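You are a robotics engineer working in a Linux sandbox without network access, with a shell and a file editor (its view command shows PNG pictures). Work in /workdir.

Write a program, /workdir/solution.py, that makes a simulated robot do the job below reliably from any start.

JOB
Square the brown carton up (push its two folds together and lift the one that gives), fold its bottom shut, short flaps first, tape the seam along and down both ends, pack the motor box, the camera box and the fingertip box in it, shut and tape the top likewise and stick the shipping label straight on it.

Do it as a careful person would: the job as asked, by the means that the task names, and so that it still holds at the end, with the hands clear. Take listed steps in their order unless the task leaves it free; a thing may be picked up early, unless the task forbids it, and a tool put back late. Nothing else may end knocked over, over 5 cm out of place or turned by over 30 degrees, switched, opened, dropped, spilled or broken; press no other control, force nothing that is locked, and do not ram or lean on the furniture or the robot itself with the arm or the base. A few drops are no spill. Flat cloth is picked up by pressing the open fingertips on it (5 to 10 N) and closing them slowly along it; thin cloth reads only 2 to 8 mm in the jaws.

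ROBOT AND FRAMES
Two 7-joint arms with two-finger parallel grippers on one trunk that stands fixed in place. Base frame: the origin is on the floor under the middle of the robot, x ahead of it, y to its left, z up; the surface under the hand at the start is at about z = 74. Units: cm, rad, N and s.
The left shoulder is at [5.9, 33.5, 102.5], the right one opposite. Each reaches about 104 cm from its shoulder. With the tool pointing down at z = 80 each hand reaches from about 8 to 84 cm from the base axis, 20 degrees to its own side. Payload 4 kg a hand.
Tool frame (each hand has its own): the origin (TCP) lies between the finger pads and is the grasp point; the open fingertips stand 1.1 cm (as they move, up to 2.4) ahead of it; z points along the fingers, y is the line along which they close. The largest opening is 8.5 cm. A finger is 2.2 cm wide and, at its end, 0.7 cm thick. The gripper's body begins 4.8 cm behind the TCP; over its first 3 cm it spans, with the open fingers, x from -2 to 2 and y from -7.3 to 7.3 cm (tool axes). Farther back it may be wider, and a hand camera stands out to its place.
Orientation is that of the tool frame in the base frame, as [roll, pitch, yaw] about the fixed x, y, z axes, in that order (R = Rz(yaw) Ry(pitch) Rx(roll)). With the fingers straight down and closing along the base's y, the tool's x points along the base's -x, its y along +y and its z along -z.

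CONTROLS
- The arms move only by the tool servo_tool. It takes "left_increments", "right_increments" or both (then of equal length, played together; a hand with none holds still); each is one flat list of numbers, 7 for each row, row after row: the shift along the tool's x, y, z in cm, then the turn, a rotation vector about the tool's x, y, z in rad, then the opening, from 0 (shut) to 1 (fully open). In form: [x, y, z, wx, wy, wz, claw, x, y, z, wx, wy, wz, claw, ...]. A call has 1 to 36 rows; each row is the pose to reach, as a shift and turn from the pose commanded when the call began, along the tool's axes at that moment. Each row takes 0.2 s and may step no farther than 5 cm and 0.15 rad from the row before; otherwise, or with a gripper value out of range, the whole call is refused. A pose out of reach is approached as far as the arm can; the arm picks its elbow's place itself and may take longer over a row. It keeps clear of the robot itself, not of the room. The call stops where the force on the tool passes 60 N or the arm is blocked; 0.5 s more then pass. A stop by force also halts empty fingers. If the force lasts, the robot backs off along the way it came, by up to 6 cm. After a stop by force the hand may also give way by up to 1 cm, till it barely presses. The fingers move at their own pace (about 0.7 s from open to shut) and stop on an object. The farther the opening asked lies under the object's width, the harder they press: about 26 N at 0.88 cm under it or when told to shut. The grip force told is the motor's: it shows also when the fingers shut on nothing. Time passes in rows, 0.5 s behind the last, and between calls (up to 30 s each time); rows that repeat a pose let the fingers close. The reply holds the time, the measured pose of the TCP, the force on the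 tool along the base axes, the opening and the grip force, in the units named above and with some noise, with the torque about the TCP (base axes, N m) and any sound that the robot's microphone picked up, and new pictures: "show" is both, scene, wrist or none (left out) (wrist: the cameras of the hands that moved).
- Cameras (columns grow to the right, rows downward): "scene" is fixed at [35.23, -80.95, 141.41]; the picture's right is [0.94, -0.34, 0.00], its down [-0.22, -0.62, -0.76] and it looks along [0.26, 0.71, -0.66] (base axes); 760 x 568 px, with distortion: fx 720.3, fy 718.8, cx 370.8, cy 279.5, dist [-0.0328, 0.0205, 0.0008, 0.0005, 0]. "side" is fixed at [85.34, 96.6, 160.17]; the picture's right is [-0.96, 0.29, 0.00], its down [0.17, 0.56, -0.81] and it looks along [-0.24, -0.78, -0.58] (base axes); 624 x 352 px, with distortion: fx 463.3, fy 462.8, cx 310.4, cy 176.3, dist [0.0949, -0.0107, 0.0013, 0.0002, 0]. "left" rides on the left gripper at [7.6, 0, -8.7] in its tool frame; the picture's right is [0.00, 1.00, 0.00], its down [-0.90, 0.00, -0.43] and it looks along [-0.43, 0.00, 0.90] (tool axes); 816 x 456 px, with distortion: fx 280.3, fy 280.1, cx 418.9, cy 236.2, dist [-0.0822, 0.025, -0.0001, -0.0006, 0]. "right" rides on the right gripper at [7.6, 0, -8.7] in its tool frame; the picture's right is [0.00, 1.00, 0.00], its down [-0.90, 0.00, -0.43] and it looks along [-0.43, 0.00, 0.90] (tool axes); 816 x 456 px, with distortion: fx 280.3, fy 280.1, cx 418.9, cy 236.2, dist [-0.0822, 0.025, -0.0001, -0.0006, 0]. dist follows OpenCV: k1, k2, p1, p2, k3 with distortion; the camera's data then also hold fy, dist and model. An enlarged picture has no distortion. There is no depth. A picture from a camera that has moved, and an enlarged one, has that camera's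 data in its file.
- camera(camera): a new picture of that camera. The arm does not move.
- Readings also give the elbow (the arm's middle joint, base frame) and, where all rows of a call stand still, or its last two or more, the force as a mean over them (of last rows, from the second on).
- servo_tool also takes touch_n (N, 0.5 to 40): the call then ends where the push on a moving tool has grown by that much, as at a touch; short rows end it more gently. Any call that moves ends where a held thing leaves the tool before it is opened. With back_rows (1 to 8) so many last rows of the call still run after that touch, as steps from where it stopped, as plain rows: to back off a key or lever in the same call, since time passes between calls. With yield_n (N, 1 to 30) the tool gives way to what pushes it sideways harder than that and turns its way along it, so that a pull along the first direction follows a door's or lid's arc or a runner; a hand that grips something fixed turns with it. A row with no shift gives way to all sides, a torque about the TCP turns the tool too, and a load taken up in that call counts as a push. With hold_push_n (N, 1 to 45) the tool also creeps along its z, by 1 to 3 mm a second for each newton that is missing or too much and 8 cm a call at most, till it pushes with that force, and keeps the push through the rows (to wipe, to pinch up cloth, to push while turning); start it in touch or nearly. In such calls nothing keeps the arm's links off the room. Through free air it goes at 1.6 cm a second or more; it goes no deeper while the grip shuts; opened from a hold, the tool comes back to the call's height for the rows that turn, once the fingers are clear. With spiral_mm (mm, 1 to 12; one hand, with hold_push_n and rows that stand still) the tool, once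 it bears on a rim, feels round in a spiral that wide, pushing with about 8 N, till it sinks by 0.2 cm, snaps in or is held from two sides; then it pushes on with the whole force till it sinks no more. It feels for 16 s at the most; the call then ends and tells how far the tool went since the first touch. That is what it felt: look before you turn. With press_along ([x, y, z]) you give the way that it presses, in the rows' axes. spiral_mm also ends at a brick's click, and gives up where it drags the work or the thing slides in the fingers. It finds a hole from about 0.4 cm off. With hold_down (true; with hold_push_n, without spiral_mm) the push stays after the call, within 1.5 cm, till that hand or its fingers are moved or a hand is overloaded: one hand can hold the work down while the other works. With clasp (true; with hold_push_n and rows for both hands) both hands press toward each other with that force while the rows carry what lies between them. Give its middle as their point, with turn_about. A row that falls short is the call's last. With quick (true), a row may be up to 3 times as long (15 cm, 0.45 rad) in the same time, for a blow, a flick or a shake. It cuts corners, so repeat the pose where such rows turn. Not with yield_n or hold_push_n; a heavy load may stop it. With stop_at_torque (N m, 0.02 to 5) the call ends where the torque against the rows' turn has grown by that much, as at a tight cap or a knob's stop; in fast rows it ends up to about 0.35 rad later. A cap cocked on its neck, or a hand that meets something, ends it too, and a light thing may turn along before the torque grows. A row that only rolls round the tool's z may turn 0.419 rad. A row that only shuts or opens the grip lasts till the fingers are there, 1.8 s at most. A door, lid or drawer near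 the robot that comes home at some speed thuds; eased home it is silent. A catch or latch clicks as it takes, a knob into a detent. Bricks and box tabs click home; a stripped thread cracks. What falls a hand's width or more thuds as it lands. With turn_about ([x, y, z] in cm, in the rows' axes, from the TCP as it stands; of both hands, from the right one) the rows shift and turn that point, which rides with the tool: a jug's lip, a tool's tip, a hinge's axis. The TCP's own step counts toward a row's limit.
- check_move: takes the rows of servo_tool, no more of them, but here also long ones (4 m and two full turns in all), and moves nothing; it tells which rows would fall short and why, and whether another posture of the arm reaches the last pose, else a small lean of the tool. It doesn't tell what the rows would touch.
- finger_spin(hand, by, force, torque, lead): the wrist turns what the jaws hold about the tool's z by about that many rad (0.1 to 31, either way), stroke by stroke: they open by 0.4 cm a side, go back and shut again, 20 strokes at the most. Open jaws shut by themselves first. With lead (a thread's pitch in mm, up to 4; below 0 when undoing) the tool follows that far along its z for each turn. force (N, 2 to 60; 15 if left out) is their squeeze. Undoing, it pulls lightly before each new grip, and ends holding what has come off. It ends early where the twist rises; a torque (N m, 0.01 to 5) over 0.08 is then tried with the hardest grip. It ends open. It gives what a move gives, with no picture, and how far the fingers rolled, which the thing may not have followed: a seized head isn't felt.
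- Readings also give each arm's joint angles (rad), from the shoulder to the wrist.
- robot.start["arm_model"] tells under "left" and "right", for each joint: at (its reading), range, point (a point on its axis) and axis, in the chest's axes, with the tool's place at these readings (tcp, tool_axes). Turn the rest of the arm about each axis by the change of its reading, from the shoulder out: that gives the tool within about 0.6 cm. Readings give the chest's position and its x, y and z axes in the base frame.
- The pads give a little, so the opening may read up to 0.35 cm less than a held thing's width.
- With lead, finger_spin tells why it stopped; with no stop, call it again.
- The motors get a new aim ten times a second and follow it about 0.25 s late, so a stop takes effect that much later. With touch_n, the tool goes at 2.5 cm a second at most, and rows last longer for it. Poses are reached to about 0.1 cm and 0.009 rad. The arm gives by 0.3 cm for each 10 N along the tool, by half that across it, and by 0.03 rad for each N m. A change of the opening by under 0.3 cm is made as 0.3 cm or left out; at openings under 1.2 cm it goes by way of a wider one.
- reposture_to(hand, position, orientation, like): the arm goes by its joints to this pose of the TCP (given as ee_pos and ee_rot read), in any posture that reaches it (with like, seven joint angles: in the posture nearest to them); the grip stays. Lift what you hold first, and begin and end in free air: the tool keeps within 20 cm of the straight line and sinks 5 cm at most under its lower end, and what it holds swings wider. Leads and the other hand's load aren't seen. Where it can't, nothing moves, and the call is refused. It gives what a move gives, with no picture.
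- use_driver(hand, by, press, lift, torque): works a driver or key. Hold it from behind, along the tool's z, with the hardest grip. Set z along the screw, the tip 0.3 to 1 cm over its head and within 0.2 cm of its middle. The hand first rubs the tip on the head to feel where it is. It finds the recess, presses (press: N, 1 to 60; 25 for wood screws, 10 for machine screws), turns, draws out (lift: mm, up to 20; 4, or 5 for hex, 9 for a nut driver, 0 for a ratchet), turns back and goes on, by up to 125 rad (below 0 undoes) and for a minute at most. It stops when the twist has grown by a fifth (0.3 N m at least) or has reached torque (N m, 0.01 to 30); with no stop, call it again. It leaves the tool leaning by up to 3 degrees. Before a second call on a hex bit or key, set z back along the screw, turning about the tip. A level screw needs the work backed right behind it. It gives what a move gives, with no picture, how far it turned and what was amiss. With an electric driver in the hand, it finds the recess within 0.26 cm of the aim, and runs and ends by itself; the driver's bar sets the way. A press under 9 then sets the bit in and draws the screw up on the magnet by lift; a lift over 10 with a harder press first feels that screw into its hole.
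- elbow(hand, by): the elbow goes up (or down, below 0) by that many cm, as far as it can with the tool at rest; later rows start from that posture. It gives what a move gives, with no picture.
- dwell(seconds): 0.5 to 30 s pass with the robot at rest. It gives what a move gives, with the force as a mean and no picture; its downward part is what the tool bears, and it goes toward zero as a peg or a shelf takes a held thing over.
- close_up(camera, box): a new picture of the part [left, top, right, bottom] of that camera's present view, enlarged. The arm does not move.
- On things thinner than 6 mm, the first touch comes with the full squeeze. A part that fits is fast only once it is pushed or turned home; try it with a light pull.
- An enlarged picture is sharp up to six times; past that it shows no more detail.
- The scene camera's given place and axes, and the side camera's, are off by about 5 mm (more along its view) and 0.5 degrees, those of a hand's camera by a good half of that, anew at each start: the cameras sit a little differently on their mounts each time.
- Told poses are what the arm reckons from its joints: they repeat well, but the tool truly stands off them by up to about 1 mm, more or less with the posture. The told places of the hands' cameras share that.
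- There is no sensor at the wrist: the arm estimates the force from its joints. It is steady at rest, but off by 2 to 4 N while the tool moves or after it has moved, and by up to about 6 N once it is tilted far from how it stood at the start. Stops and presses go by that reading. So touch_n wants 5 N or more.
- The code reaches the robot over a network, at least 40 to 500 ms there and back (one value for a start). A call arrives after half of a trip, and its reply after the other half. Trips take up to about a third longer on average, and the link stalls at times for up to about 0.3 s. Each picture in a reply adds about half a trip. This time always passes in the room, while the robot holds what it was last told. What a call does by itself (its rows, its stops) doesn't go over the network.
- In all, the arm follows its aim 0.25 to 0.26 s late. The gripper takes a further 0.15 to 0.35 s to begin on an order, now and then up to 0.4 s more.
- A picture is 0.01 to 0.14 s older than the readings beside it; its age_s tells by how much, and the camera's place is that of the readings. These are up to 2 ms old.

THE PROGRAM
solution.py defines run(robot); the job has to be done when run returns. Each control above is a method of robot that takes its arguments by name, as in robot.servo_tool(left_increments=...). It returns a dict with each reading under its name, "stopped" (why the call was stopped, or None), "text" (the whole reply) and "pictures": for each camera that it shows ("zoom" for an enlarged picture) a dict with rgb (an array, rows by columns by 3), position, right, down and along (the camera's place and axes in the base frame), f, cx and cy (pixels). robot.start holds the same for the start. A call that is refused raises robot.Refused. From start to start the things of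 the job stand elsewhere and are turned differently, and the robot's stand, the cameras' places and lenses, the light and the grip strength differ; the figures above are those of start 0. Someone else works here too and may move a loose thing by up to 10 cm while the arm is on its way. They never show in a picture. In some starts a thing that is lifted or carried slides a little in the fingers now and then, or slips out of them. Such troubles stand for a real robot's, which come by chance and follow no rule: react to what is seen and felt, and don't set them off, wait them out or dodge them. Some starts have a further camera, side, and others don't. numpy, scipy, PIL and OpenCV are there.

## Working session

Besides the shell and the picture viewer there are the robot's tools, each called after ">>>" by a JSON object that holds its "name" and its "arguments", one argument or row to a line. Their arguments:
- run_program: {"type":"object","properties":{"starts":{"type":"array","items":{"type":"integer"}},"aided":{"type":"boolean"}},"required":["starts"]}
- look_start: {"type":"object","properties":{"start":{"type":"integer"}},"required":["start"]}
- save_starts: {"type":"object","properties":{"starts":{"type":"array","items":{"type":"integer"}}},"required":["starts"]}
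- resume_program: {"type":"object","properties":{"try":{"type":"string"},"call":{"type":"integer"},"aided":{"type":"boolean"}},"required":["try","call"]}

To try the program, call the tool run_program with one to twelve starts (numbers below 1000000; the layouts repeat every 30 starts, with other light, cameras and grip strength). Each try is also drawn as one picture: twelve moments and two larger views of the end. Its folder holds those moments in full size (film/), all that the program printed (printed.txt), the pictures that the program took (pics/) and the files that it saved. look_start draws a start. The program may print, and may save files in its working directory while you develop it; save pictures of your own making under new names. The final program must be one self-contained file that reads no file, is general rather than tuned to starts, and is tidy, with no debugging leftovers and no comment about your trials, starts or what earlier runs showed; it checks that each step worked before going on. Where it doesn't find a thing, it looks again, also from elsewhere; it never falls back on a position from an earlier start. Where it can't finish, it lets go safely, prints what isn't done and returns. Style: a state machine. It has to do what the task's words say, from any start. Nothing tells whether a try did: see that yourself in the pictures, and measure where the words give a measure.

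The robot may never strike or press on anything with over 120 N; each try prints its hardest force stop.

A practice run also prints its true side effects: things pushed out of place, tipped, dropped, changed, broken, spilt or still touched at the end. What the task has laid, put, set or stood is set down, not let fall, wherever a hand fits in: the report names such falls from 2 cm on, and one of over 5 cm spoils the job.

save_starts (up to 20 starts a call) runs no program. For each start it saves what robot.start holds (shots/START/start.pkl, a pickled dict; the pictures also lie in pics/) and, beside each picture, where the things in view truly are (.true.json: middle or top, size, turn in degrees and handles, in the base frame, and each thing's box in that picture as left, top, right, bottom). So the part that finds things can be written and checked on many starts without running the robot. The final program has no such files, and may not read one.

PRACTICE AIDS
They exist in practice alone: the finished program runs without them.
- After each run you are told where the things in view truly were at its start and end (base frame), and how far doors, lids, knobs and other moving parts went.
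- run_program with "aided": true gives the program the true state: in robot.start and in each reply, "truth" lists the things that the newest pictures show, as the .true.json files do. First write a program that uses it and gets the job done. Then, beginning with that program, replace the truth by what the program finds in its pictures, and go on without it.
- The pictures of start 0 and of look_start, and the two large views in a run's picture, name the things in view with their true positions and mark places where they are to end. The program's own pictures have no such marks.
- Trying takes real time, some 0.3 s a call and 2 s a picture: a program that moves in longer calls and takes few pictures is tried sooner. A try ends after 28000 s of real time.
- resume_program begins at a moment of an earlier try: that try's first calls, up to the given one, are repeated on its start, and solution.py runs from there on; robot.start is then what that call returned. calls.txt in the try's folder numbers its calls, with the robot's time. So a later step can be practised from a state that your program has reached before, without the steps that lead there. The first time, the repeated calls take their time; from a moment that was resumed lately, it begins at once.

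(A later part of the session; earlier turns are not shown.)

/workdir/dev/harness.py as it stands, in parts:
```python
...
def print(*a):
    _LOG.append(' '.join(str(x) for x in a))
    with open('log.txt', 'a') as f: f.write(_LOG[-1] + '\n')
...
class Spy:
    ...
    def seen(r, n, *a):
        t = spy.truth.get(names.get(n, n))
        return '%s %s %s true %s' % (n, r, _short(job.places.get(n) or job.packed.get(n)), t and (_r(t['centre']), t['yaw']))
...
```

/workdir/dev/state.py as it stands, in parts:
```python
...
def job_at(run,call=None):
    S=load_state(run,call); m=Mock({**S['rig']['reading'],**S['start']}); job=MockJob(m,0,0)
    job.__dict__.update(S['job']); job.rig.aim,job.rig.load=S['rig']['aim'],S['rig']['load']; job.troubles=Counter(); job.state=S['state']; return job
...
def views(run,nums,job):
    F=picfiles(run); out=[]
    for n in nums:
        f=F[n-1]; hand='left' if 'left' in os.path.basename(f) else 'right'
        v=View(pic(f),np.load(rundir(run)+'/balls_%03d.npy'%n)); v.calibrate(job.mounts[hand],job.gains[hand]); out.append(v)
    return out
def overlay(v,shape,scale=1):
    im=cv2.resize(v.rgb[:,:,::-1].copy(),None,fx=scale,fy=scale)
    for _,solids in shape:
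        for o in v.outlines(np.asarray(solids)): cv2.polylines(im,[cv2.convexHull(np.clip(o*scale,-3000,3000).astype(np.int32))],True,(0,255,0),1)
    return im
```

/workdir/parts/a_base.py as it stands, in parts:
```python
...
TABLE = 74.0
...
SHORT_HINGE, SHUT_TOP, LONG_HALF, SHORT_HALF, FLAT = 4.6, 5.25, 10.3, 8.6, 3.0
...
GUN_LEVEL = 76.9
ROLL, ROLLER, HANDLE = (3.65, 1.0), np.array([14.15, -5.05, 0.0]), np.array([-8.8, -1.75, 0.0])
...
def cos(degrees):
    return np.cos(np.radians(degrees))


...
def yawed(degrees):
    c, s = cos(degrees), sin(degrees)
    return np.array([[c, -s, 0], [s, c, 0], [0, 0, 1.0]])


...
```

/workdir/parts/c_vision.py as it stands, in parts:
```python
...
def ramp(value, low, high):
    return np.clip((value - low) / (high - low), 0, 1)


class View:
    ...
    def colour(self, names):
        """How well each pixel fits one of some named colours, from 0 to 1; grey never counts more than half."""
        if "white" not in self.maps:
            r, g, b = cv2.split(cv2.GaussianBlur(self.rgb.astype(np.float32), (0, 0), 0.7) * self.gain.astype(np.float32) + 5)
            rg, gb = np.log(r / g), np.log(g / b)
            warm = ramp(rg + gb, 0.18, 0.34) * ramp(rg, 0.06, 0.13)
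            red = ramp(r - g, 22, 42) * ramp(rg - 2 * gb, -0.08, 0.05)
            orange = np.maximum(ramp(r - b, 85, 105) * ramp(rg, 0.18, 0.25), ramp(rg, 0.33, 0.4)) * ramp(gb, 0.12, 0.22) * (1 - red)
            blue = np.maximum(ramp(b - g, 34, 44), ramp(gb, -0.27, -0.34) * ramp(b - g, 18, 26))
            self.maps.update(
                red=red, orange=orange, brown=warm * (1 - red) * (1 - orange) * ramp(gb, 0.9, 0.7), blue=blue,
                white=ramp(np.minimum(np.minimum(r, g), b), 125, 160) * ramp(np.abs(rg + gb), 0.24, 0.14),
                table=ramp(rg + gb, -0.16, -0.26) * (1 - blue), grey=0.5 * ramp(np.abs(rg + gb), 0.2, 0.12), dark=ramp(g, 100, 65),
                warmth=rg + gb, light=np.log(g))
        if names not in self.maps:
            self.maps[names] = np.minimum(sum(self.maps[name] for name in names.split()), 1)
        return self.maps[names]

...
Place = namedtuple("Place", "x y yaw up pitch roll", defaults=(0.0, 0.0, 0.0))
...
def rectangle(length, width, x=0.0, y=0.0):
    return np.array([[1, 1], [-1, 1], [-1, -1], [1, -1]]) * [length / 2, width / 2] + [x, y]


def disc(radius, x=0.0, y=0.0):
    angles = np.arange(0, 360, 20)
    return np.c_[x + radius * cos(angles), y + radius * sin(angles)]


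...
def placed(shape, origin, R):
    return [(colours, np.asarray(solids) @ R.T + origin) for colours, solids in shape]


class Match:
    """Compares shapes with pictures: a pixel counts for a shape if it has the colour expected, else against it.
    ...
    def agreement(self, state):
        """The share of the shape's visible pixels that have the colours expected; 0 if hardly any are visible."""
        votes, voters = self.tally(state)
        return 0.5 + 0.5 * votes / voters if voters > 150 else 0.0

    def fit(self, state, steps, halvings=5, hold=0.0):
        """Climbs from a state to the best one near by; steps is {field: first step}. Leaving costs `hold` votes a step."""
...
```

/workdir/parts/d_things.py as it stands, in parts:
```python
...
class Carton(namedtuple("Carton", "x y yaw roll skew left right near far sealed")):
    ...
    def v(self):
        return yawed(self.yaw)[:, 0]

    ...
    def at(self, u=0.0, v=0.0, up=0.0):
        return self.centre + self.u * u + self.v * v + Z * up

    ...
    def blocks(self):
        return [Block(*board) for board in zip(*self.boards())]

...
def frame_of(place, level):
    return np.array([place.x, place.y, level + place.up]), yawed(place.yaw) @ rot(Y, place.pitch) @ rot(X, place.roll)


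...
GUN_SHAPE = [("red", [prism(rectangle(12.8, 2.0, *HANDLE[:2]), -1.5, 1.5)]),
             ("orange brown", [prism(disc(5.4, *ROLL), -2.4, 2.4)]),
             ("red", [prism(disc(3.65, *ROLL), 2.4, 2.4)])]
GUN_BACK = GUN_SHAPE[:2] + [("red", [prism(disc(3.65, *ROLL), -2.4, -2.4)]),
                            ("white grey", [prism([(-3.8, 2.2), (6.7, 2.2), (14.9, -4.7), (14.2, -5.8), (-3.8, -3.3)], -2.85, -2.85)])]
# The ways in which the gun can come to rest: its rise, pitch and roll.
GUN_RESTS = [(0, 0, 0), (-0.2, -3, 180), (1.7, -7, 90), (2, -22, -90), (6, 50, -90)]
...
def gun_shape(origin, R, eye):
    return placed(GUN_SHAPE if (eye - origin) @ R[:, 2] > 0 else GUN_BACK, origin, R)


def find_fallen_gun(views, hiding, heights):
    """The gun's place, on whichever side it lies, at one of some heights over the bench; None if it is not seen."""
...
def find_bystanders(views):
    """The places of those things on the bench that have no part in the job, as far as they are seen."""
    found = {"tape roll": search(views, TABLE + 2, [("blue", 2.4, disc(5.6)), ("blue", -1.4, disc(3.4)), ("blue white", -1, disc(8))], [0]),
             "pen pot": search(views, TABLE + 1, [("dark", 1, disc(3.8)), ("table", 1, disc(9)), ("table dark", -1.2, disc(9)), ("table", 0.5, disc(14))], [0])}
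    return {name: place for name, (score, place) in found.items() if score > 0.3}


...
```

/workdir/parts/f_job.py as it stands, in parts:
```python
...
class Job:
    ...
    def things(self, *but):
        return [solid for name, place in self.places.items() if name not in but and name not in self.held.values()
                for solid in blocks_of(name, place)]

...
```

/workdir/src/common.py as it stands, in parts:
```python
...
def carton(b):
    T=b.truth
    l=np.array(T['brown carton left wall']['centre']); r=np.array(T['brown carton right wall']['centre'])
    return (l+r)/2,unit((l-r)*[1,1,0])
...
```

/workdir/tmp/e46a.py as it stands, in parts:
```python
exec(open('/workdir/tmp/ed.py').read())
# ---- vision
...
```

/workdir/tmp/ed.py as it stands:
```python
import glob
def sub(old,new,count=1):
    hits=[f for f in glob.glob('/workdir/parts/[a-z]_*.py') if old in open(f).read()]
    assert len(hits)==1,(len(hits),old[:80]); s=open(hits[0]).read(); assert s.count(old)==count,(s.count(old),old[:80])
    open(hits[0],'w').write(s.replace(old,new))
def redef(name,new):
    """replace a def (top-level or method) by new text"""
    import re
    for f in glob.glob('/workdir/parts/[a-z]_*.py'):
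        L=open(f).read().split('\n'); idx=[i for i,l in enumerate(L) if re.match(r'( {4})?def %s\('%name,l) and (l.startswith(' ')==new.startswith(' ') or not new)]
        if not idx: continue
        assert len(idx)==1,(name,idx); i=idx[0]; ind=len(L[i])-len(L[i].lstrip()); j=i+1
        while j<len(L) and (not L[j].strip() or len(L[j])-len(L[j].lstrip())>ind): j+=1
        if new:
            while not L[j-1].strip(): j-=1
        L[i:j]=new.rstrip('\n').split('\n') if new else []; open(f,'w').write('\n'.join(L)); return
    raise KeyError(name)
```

View /workdir/tmp/v.png

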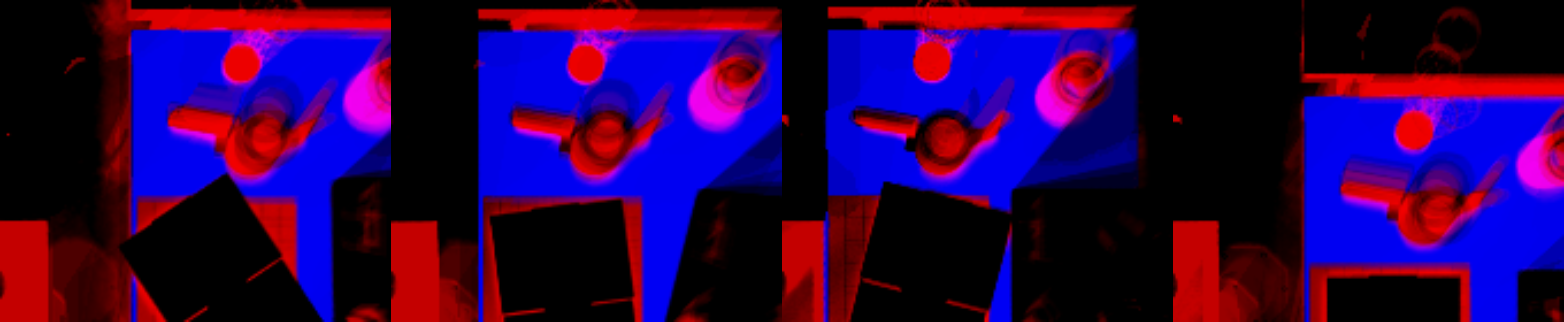

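```bash
cd /workdir; cat > tmp/e46b.py <<'EOF'
exec(open('/workdir/tmp/ed.py').read())
sub('dark=ramp(g, 100, 65)','dark=ramp(np.maximum(r, g), 100, 65)')
sub('''[("dark", 1, disc(3.8)), ("table", 1, disc(9)), ("table dark", -1.2, disc(9)), ("table", 0.5, disc(14))]''',
    '''[("dark", 1, disc(3.8)), ("table", -1, disc(3.8)), ("table", 0.7, disc(7)), ("dark", -1.5, disc(7))]''')
EOF
python3 tmp/e46b.py
cat > tmp/g3.py <<'EOF'
exec(open('/workdir/dev/state.py').read())
_s=search
def search(*a,**k):
    r=_s(*a,**k); print('%.2f'%r[0],end=' '); return r
for run in sorted(glob.glob('/workdir/runs/04[45]_start*')):
    job=job_at(run,30); V=views(run,range(1,9),job)
    g=job.places['gun']; p=find_bystanders(V).get('pen pot')
    print(run[-11:],p and np.round(np.array(p[:2])-g[:2],1))
EOF
python3 tmp/g3.py
cat > tmp/g4.py <<'EOF'
exec(open('/workdir/dev/state.py').read())
ims=[]
for run,n in (('045_start24',[106,107,108]),('045_start23',[43,44,45])):
    job=job_at(run); V=views(run,n,job)
    for W in (V[:1],V[1:2],V[:2],V[1:],V):
        t=time.time(); p=find_fallen_gun(W,job.things('gun'),(0,job.carton.at(up=SHUT_TOP)[2]-TABLE)); 
        print(run,len(W),p and np.round(p,1),p and '%.2f'%Match(W,lambda at, eye: gun_shape(*frame_of(at, GUN_LEVEL), eye)).agreement(p),'%.1fs'%(time.time()-t))
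    ims.append(np.hstack([overlay(v,gun_shape(*frame_of(p,GUN_LEVEL),v.position))[:,150:700] for v in V]))
cv2.imwrite('tmp/v.png',np.vstack(ims))
EOF
python3 tmp/g4.py
```

```text
0.55 0.56 /044_start0 [  1.  -16.9]
0.71 0.63 044_start11 [  1.5 -16.9]
0.66 0.61 044_start17 [  1.1 -16.8]
0.71 0.60 044_start21 [  1.5 -16.9]
0.70 0.59 /044_start3 [  1.5 -16.7]
0.67 0.58 /044_start7 [  1.  -16.5]
0.65 0.64 /045_start1 [  1.6 -16.8]
0.71 0.63 045_start11 [  1.5 -16.8]
0.67 0.65 045_start13 [  1.4 -17.4]
0.67 0.67 045_start18 [  1.5 -17. ]
0.65 0.61 /045_start2 [  1.5 -16.9]
0.67 0.57 045_start23 [  1.5 -17. ]
0.69 0.60 045_start24 [  1.1 -17. ]
0.53 0.62 045_start27 [  1.7 -16.9]
0.65 0.65 /045_start4 [  1.6 -17.4]
0.69 0.60 /045_start5 [  1.1 -16.8]
0.67 0.58 /045_start7 [  1.  -16.5]
0.60 0.64 /045_start9 [  1.6 -17.2]
045_start24 1 [ 39.6 -96.  356.6   7.8  -7.  133.8] 0.94 1.5s
045_start24 1 None None 1.3s
045_start24 2 [ 39.4 -86.4 288.4  10.6 -33.8 167.5] 0.74 1.8s
045_start24 2 [ 43.8 -87.5 366.8  24.  -33.  135. ] 0.78 1.7s
045_start24 3 None None 2.4sTraceback (most recent call last):
  File "/workdir/tmp/g4.py", line 8, in <module>
    ims.append(np.hstack([overlay(v,gun_shape(*frame_of(p,GUN_LEVEL),v.position))[:,150:700] for v in V]))
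                                               ~~~~~~~~^^^^^^^^^^^^^
  File "/workdir/parts/d_things.py", line 79, in frame_of
    return np.array([place.x, place.y, level + place.up]), yawed(place.yaw) @ rot(Y, place.pitch) @ rot(X, place.roll)
                     ^^^^^^^
AttributeError: 'NoneType' object has no attribute 'x'
```

View /workdir/tmp/v.png

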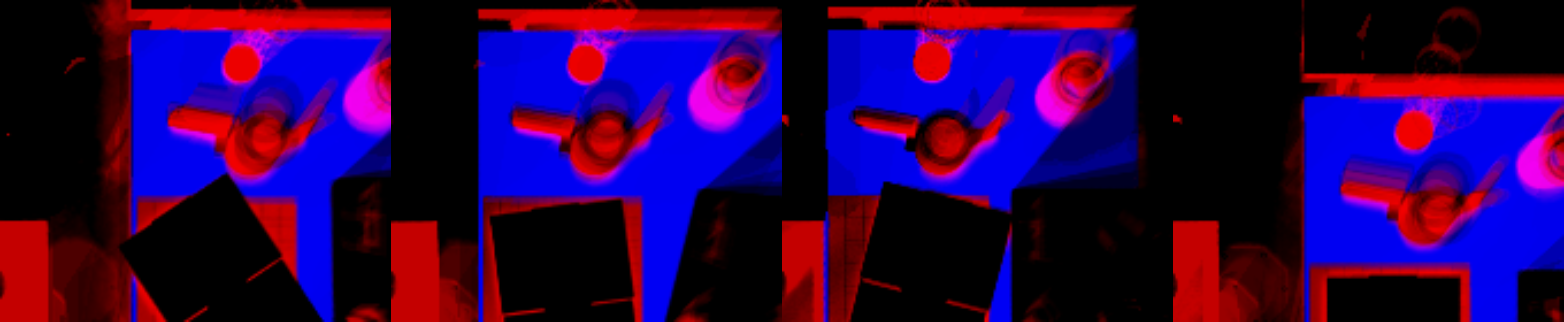

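```bash
cd /workdir; sed -i 's/("white grey", \[prism(\[(-3.8/("grey", [prism([(-3.8/' parts/d_things.py
cat > tmp/g4.py <<'EOF'
exec(open('/workdir/dev/state.py').read())
ims=[]
_s=search
def search(*a,**k):
    r=_s(*a,**k)
    if VERB: print('   lvl %.1f %.2f'%(a[1],r[0]),np.round(r[1][:3],1))
    return r
for run,n in (('045_start24',[106,107,108]),('045_start23',[43,44,45])):
    job=job_at(run); V=views(run,n,job)
    for W in (V[:1],V[1:2],V[:2],V[1:],V):
        VERB=len(W)==3
        t=time.time(); p=find_fallen_gun(W,job.things('gun'),(0,job.carton.at(up=SHUT_TOP)[2]-TABLE)); 
        print(run,len(W),p and np.round(p,1),p and '%.2f'%Match(W,lambda at, eye: gun_shape(*frame_of(at, GUN_LEVEL), eye)).agreement(p),'%.1fs'%(time.time()-t))
    p=p or Place(42.2,-70.9,73,-.2,-3,180)
    ims.append(np.hstack([overlay(v,gun_shape(*frame_of(p,GUN_LEVEL),v.position))[:,150:700] for v in V]))
cv2.imwrite('tmp/v.png',np.vstack(ims))
EOF
python3 tmp/g4.py
```

```text
045_start24 1 None None 1.3s
045_start24 1 [  51.   -41.9  103.2   18.8   41.4 -105. ] 0.61 1.4s
045_start24 2 None None 2.0s
045_start24 2 None None 1.5s
   lvl 77.9 0.35 [ 37.5 -79.5  70. ]
   lvl 77.2 0.37 [ 37.5 -80.   70. ]
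   lvl 76.8 0.39 [ 37.5 -80.   70. ]
   lvl 78.2 0.37 [ 37.5 -79.5  70. ]
   lvl 91.8 0.16 [ 34.5 -71.5  90. ]
   lvl 88.4 0.10 [ 35. -74.  70.]
   lvl 87.7 0.11 [ 40.  -78.5  90. ]
   lvl 87.3 0.11 [ 40.  -78.5  90. ]
   lvl 88.7 0.11 [ 34.5 -74.5  70. ]
   lvl 102.3 0.09 [ 34.  -62.5  50. ]
045_start24 3 None None 1.9s
045_start23 1 [ 61.8 -72.    1.1   2.2  -7.   87.5] 0.95 1.3s
045_start23 1 [ 48.8 -57.4 296.6  29.7  16.6 -70. ] 0.84 1.3s
045_start23 2 [  52.2  -50.6  272.6   25.    24.1 -101.2] 0.78 1.7s
045_start23 2 [ 61.8 -72.2   0.9   1.6  -7.   86.9] 0.85 1.6s
   lvl 77.9 0.43 [ 53. -72.   0.]
   lvl 77.2 0.48 [ 53.  -72.5   0. ]
   lvl 76.8 0.48 [ 53.  -72.5   0. ]
   lvl 78.2 0.43 [ 53.5 -72.    0. ]
   lvl 91.8 0.24 [ 48. -66.   0.]
   lvl 97.4 0.29 [59.5 48.5 80. ]
   lvl 96.7 0.19 [59. 49. 70.]
   lvl 96.3 0.16 [ 49.5 -64.5   0. ]
   lvl 97.7 0.34 [59.  48.5 90. ]
   lvl 111.3 0.09 [ 52.5 -47.   90. ]
045_start23 3 [ 61.8 -72.1   2.1   1.6  -5.9  88.8] 0.89 2.1s
```

View /workdir/tmp/v.png

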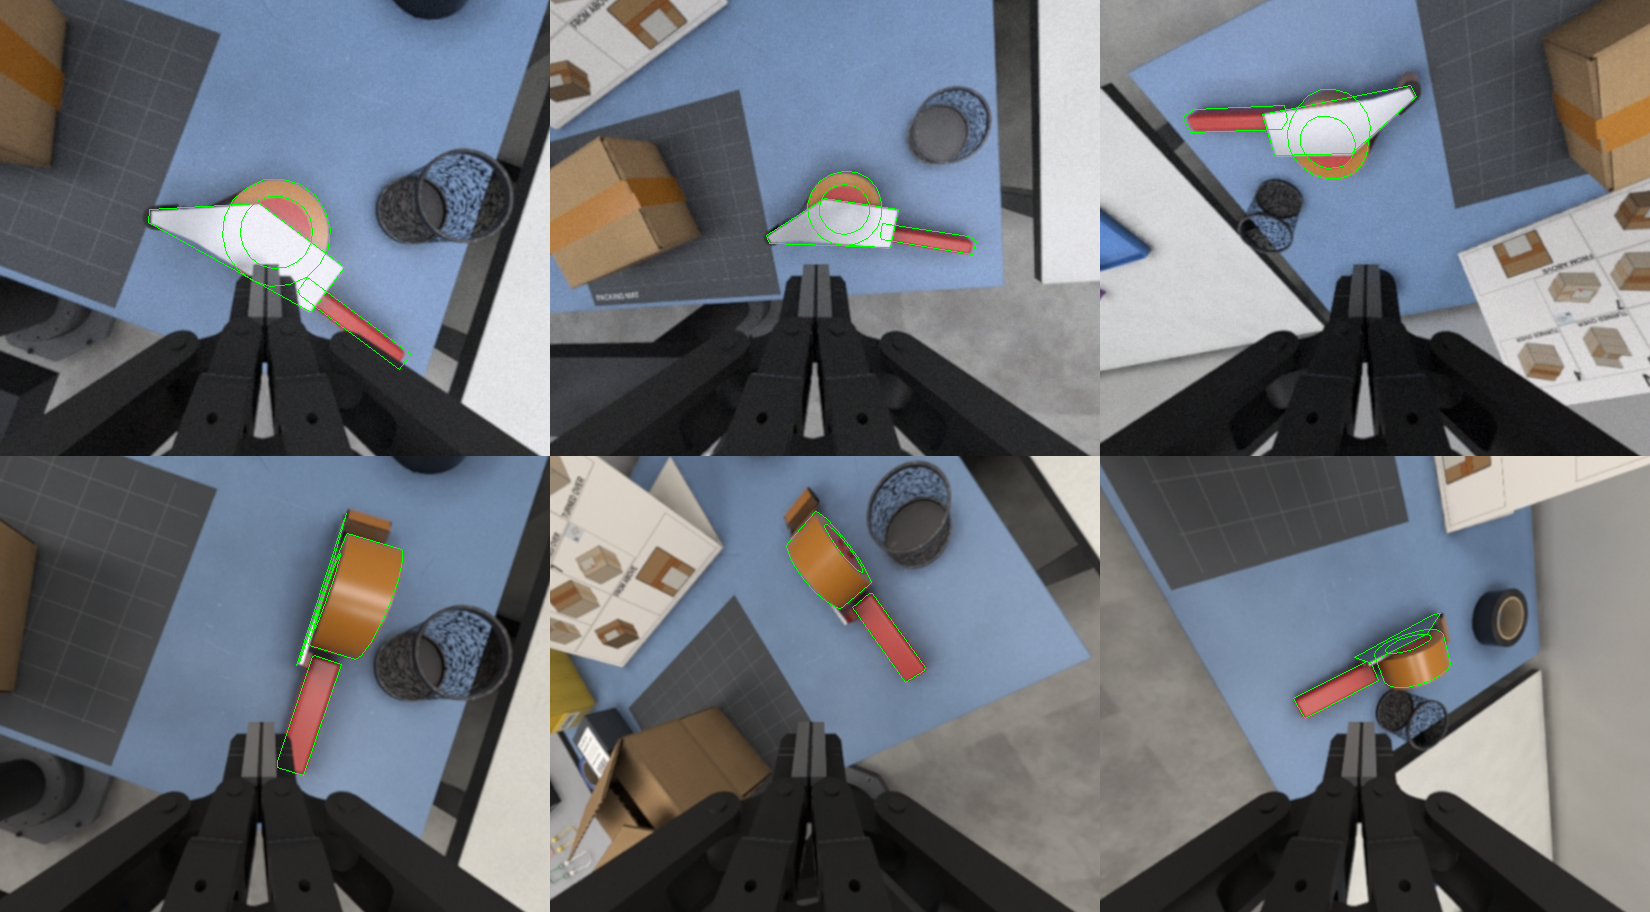

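```bash
cd /workdir; sed -i 's/("grey", \[prism(\[(-3.8/("white grey", [prism([(-3.8/' parts/d_things.py
cat > tmp/e46c.py <<'EOF'
exec(open('/workdir/tmp/ed.py').read())
redef('find_fallen_gun','''def find_fallen_gun(views, hiding, raised=0.0):
    """The gun's place, on whichever side it lies: its handle is searched for, and the rest fitted; None if it is not seen."""
    match, handles = Match(views, lambda at, eye: gun_shape(*frame_of(at, GUN_LEVEL), eye), hiding), []
    for up, pitch, roll in GUN_RESTS:
        origin, R = frame_of(Place(0, 0, 0, raised + up, pitch, roll), GUN_LEVEL)
        patches = [("red", weight, rectangle(12 * cos(pitch), width)) for weight, width in ((1, 2.4), (-1, 7))]
        score, bar = search(views, origin[2] + R[2] @ HANDLE + 1, patches, range(0, 180, 10), hiding)
        handles += [(score, Place(*(bar[:2] - yawed(yaw)[:2] @ R @ HANDLE), yaw, raised + up, pitch, roll)) for yaw in (bar.yaw, bar.yaw + 180)]
    least = max(0.15, 0.6 * max(score for score, _ in handles))
    guesses = [match.fit(guess, {"x": 1.5, "y": 1.5, "yaw": 6}, 1, hold=100) for score, guess in handles if score > least]
    fits = [match.fit(guess, {"x": 1, "y": 1, "yaw": 5, "up": 1, "pitch": 6, "roll": 10}, 4, hold=60 * len(views))
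            for guess in sorted(guesses, key=match.agreement)[-3:]]
    handle = Match(views, lambda at, _: placed(GUN_SHAPE[:1], *frame_of(at, GUN_LEVEL)), hiding)
    return max((fit for fit in fits if match.agreement(fit) > 0.72 and handle.agreement(fit) > 0.6), key=match.tally, default=None)
''')
EOF
python3 tmp/e46c.py
cat > tmp/g4.py <<'EOF'
exec(open('/workdir/dev/state.py').read())
for run,n in (('045_start24',[106,107,108]),('045_start23',[43,44,45])):
    job=job_at(run); V=views(run,n,job)
    for W in (V[:1],V[1:2],V[2:],V[:2],V[1:],V):
        t=time.time(); p=find_fallen_gun(W,job.things('gun')+job.carton.blocks()); q=find_fallen_gun(W,job.things('gun'),job.carton.at(up=SHUT_TOP)[2]-TABLE)
        print(run,len(W),p and np.round(p,1),p and '%.2f %.2f'%(Match(W,lambda at, eye: gun_shape(*frame_of(at, GUN_LEVEL), eye)).agreement(p),Match(W, lambda at, _: placed(GUN_SHAPE[:1], *frame_of(at, GUN_LEVEL))).agreement(p)),q and np.round(q,1),'%.1fs'%(time.time()-t))
# flat guns in surveys
for run in sorted(glob.glob('/workdir/runs/045_start*'))[:6]:
    job=job_at(run,30); V=views(run,range(1,9),job)[1::2][1:]
    p=find_fallen_gun(V,job.things('gun')+job.carton.blocks()); print(np.round(job.places['gun'][:3],1),p and np.round(p,1))
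EOF
python3 tmp/g4.py
```

```text
045_start24 1 [ 42.1 -71.   72.9  -0.6   3.4 184.4] 0.95 0.68 None 2.0s
045_start24 1 [ 41.9 -70.6  73.   -1.2  -3.  183.8] 0.94 0.82 [ 42.1 -70.7  72.7  -0.8  -2.2 178.8] 1.4s
045_start24 1 [ 43.5 -71.6  72.   -2.7  -4.4 172.5] 0.95 0.70 None 1.5s
045_start24 2 [ 42.2 -70.8  73.   -0.6  -1.5 180. ] 0.92 0.72 [ 4.190e+01 -7.070e+01  7.360e+01 -1.000e-01 -3.000e+00  1.888e+02] 2.0s
045_start24 2 [ 42.2 -70.7  73.   -0.2  -3.8 182.5] 0.88 0.67 None 1.3s
045_start24 3 [ 42.2 -70.7  73.   -0.2  -3.8 181.2] 0.89 0.68 None 1.6s
045_start23 1 [ 61.6 -71.9   0.3   2.8   0.1  87.5] 0.94 0.97 None 1.3s
045_start23 1 [ 61.4 -72.5   1.2   3.6 -12.2  92.5] 0.89 0.98 None 1.5s
045_start23 1 [ 62.  -72.6  -0.3   1.   -5.5  85. ] 0.82 0.95 None 2.0s
045_start23 2 [ 61.8 -72.    2.4   1.6  -7.   89.4] 0.93 0.99 None 1.5s
045_start23 2 [ 61.8 -72.1   1.9   1.6  -6.6  88.8] 0.86 0.97 None 2.0s
045_start23 3 [ 61.8 -72.    2.4   1.6  -6.2  89.4] 0.89 0.98 None 1.6s
[ 40.8 -64.7   9.6] [ 40.8 -64.6  10.    0.2   0.    1.9]
[ 46.  -64.6  10. ] [ 46.  -64.6  10.7  -0.2  -1.8   1.2]
[ 46.1 -59.6  10. ] [ 46.  -59.7   9.6   0.   -0.6  -2.5]
[ 46.  -49.5  10. ] [ 46.  -49.5   9.7  -0.1   0.   -0.6]
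[ 56.  -54.6  10. ] [ 55.9 -54.6   9.4   0.    1.1  -1.9]
[ 61.  -64.5   9.8] [ 61.  -64.5   9.7   0.    0.8   1.2]
```

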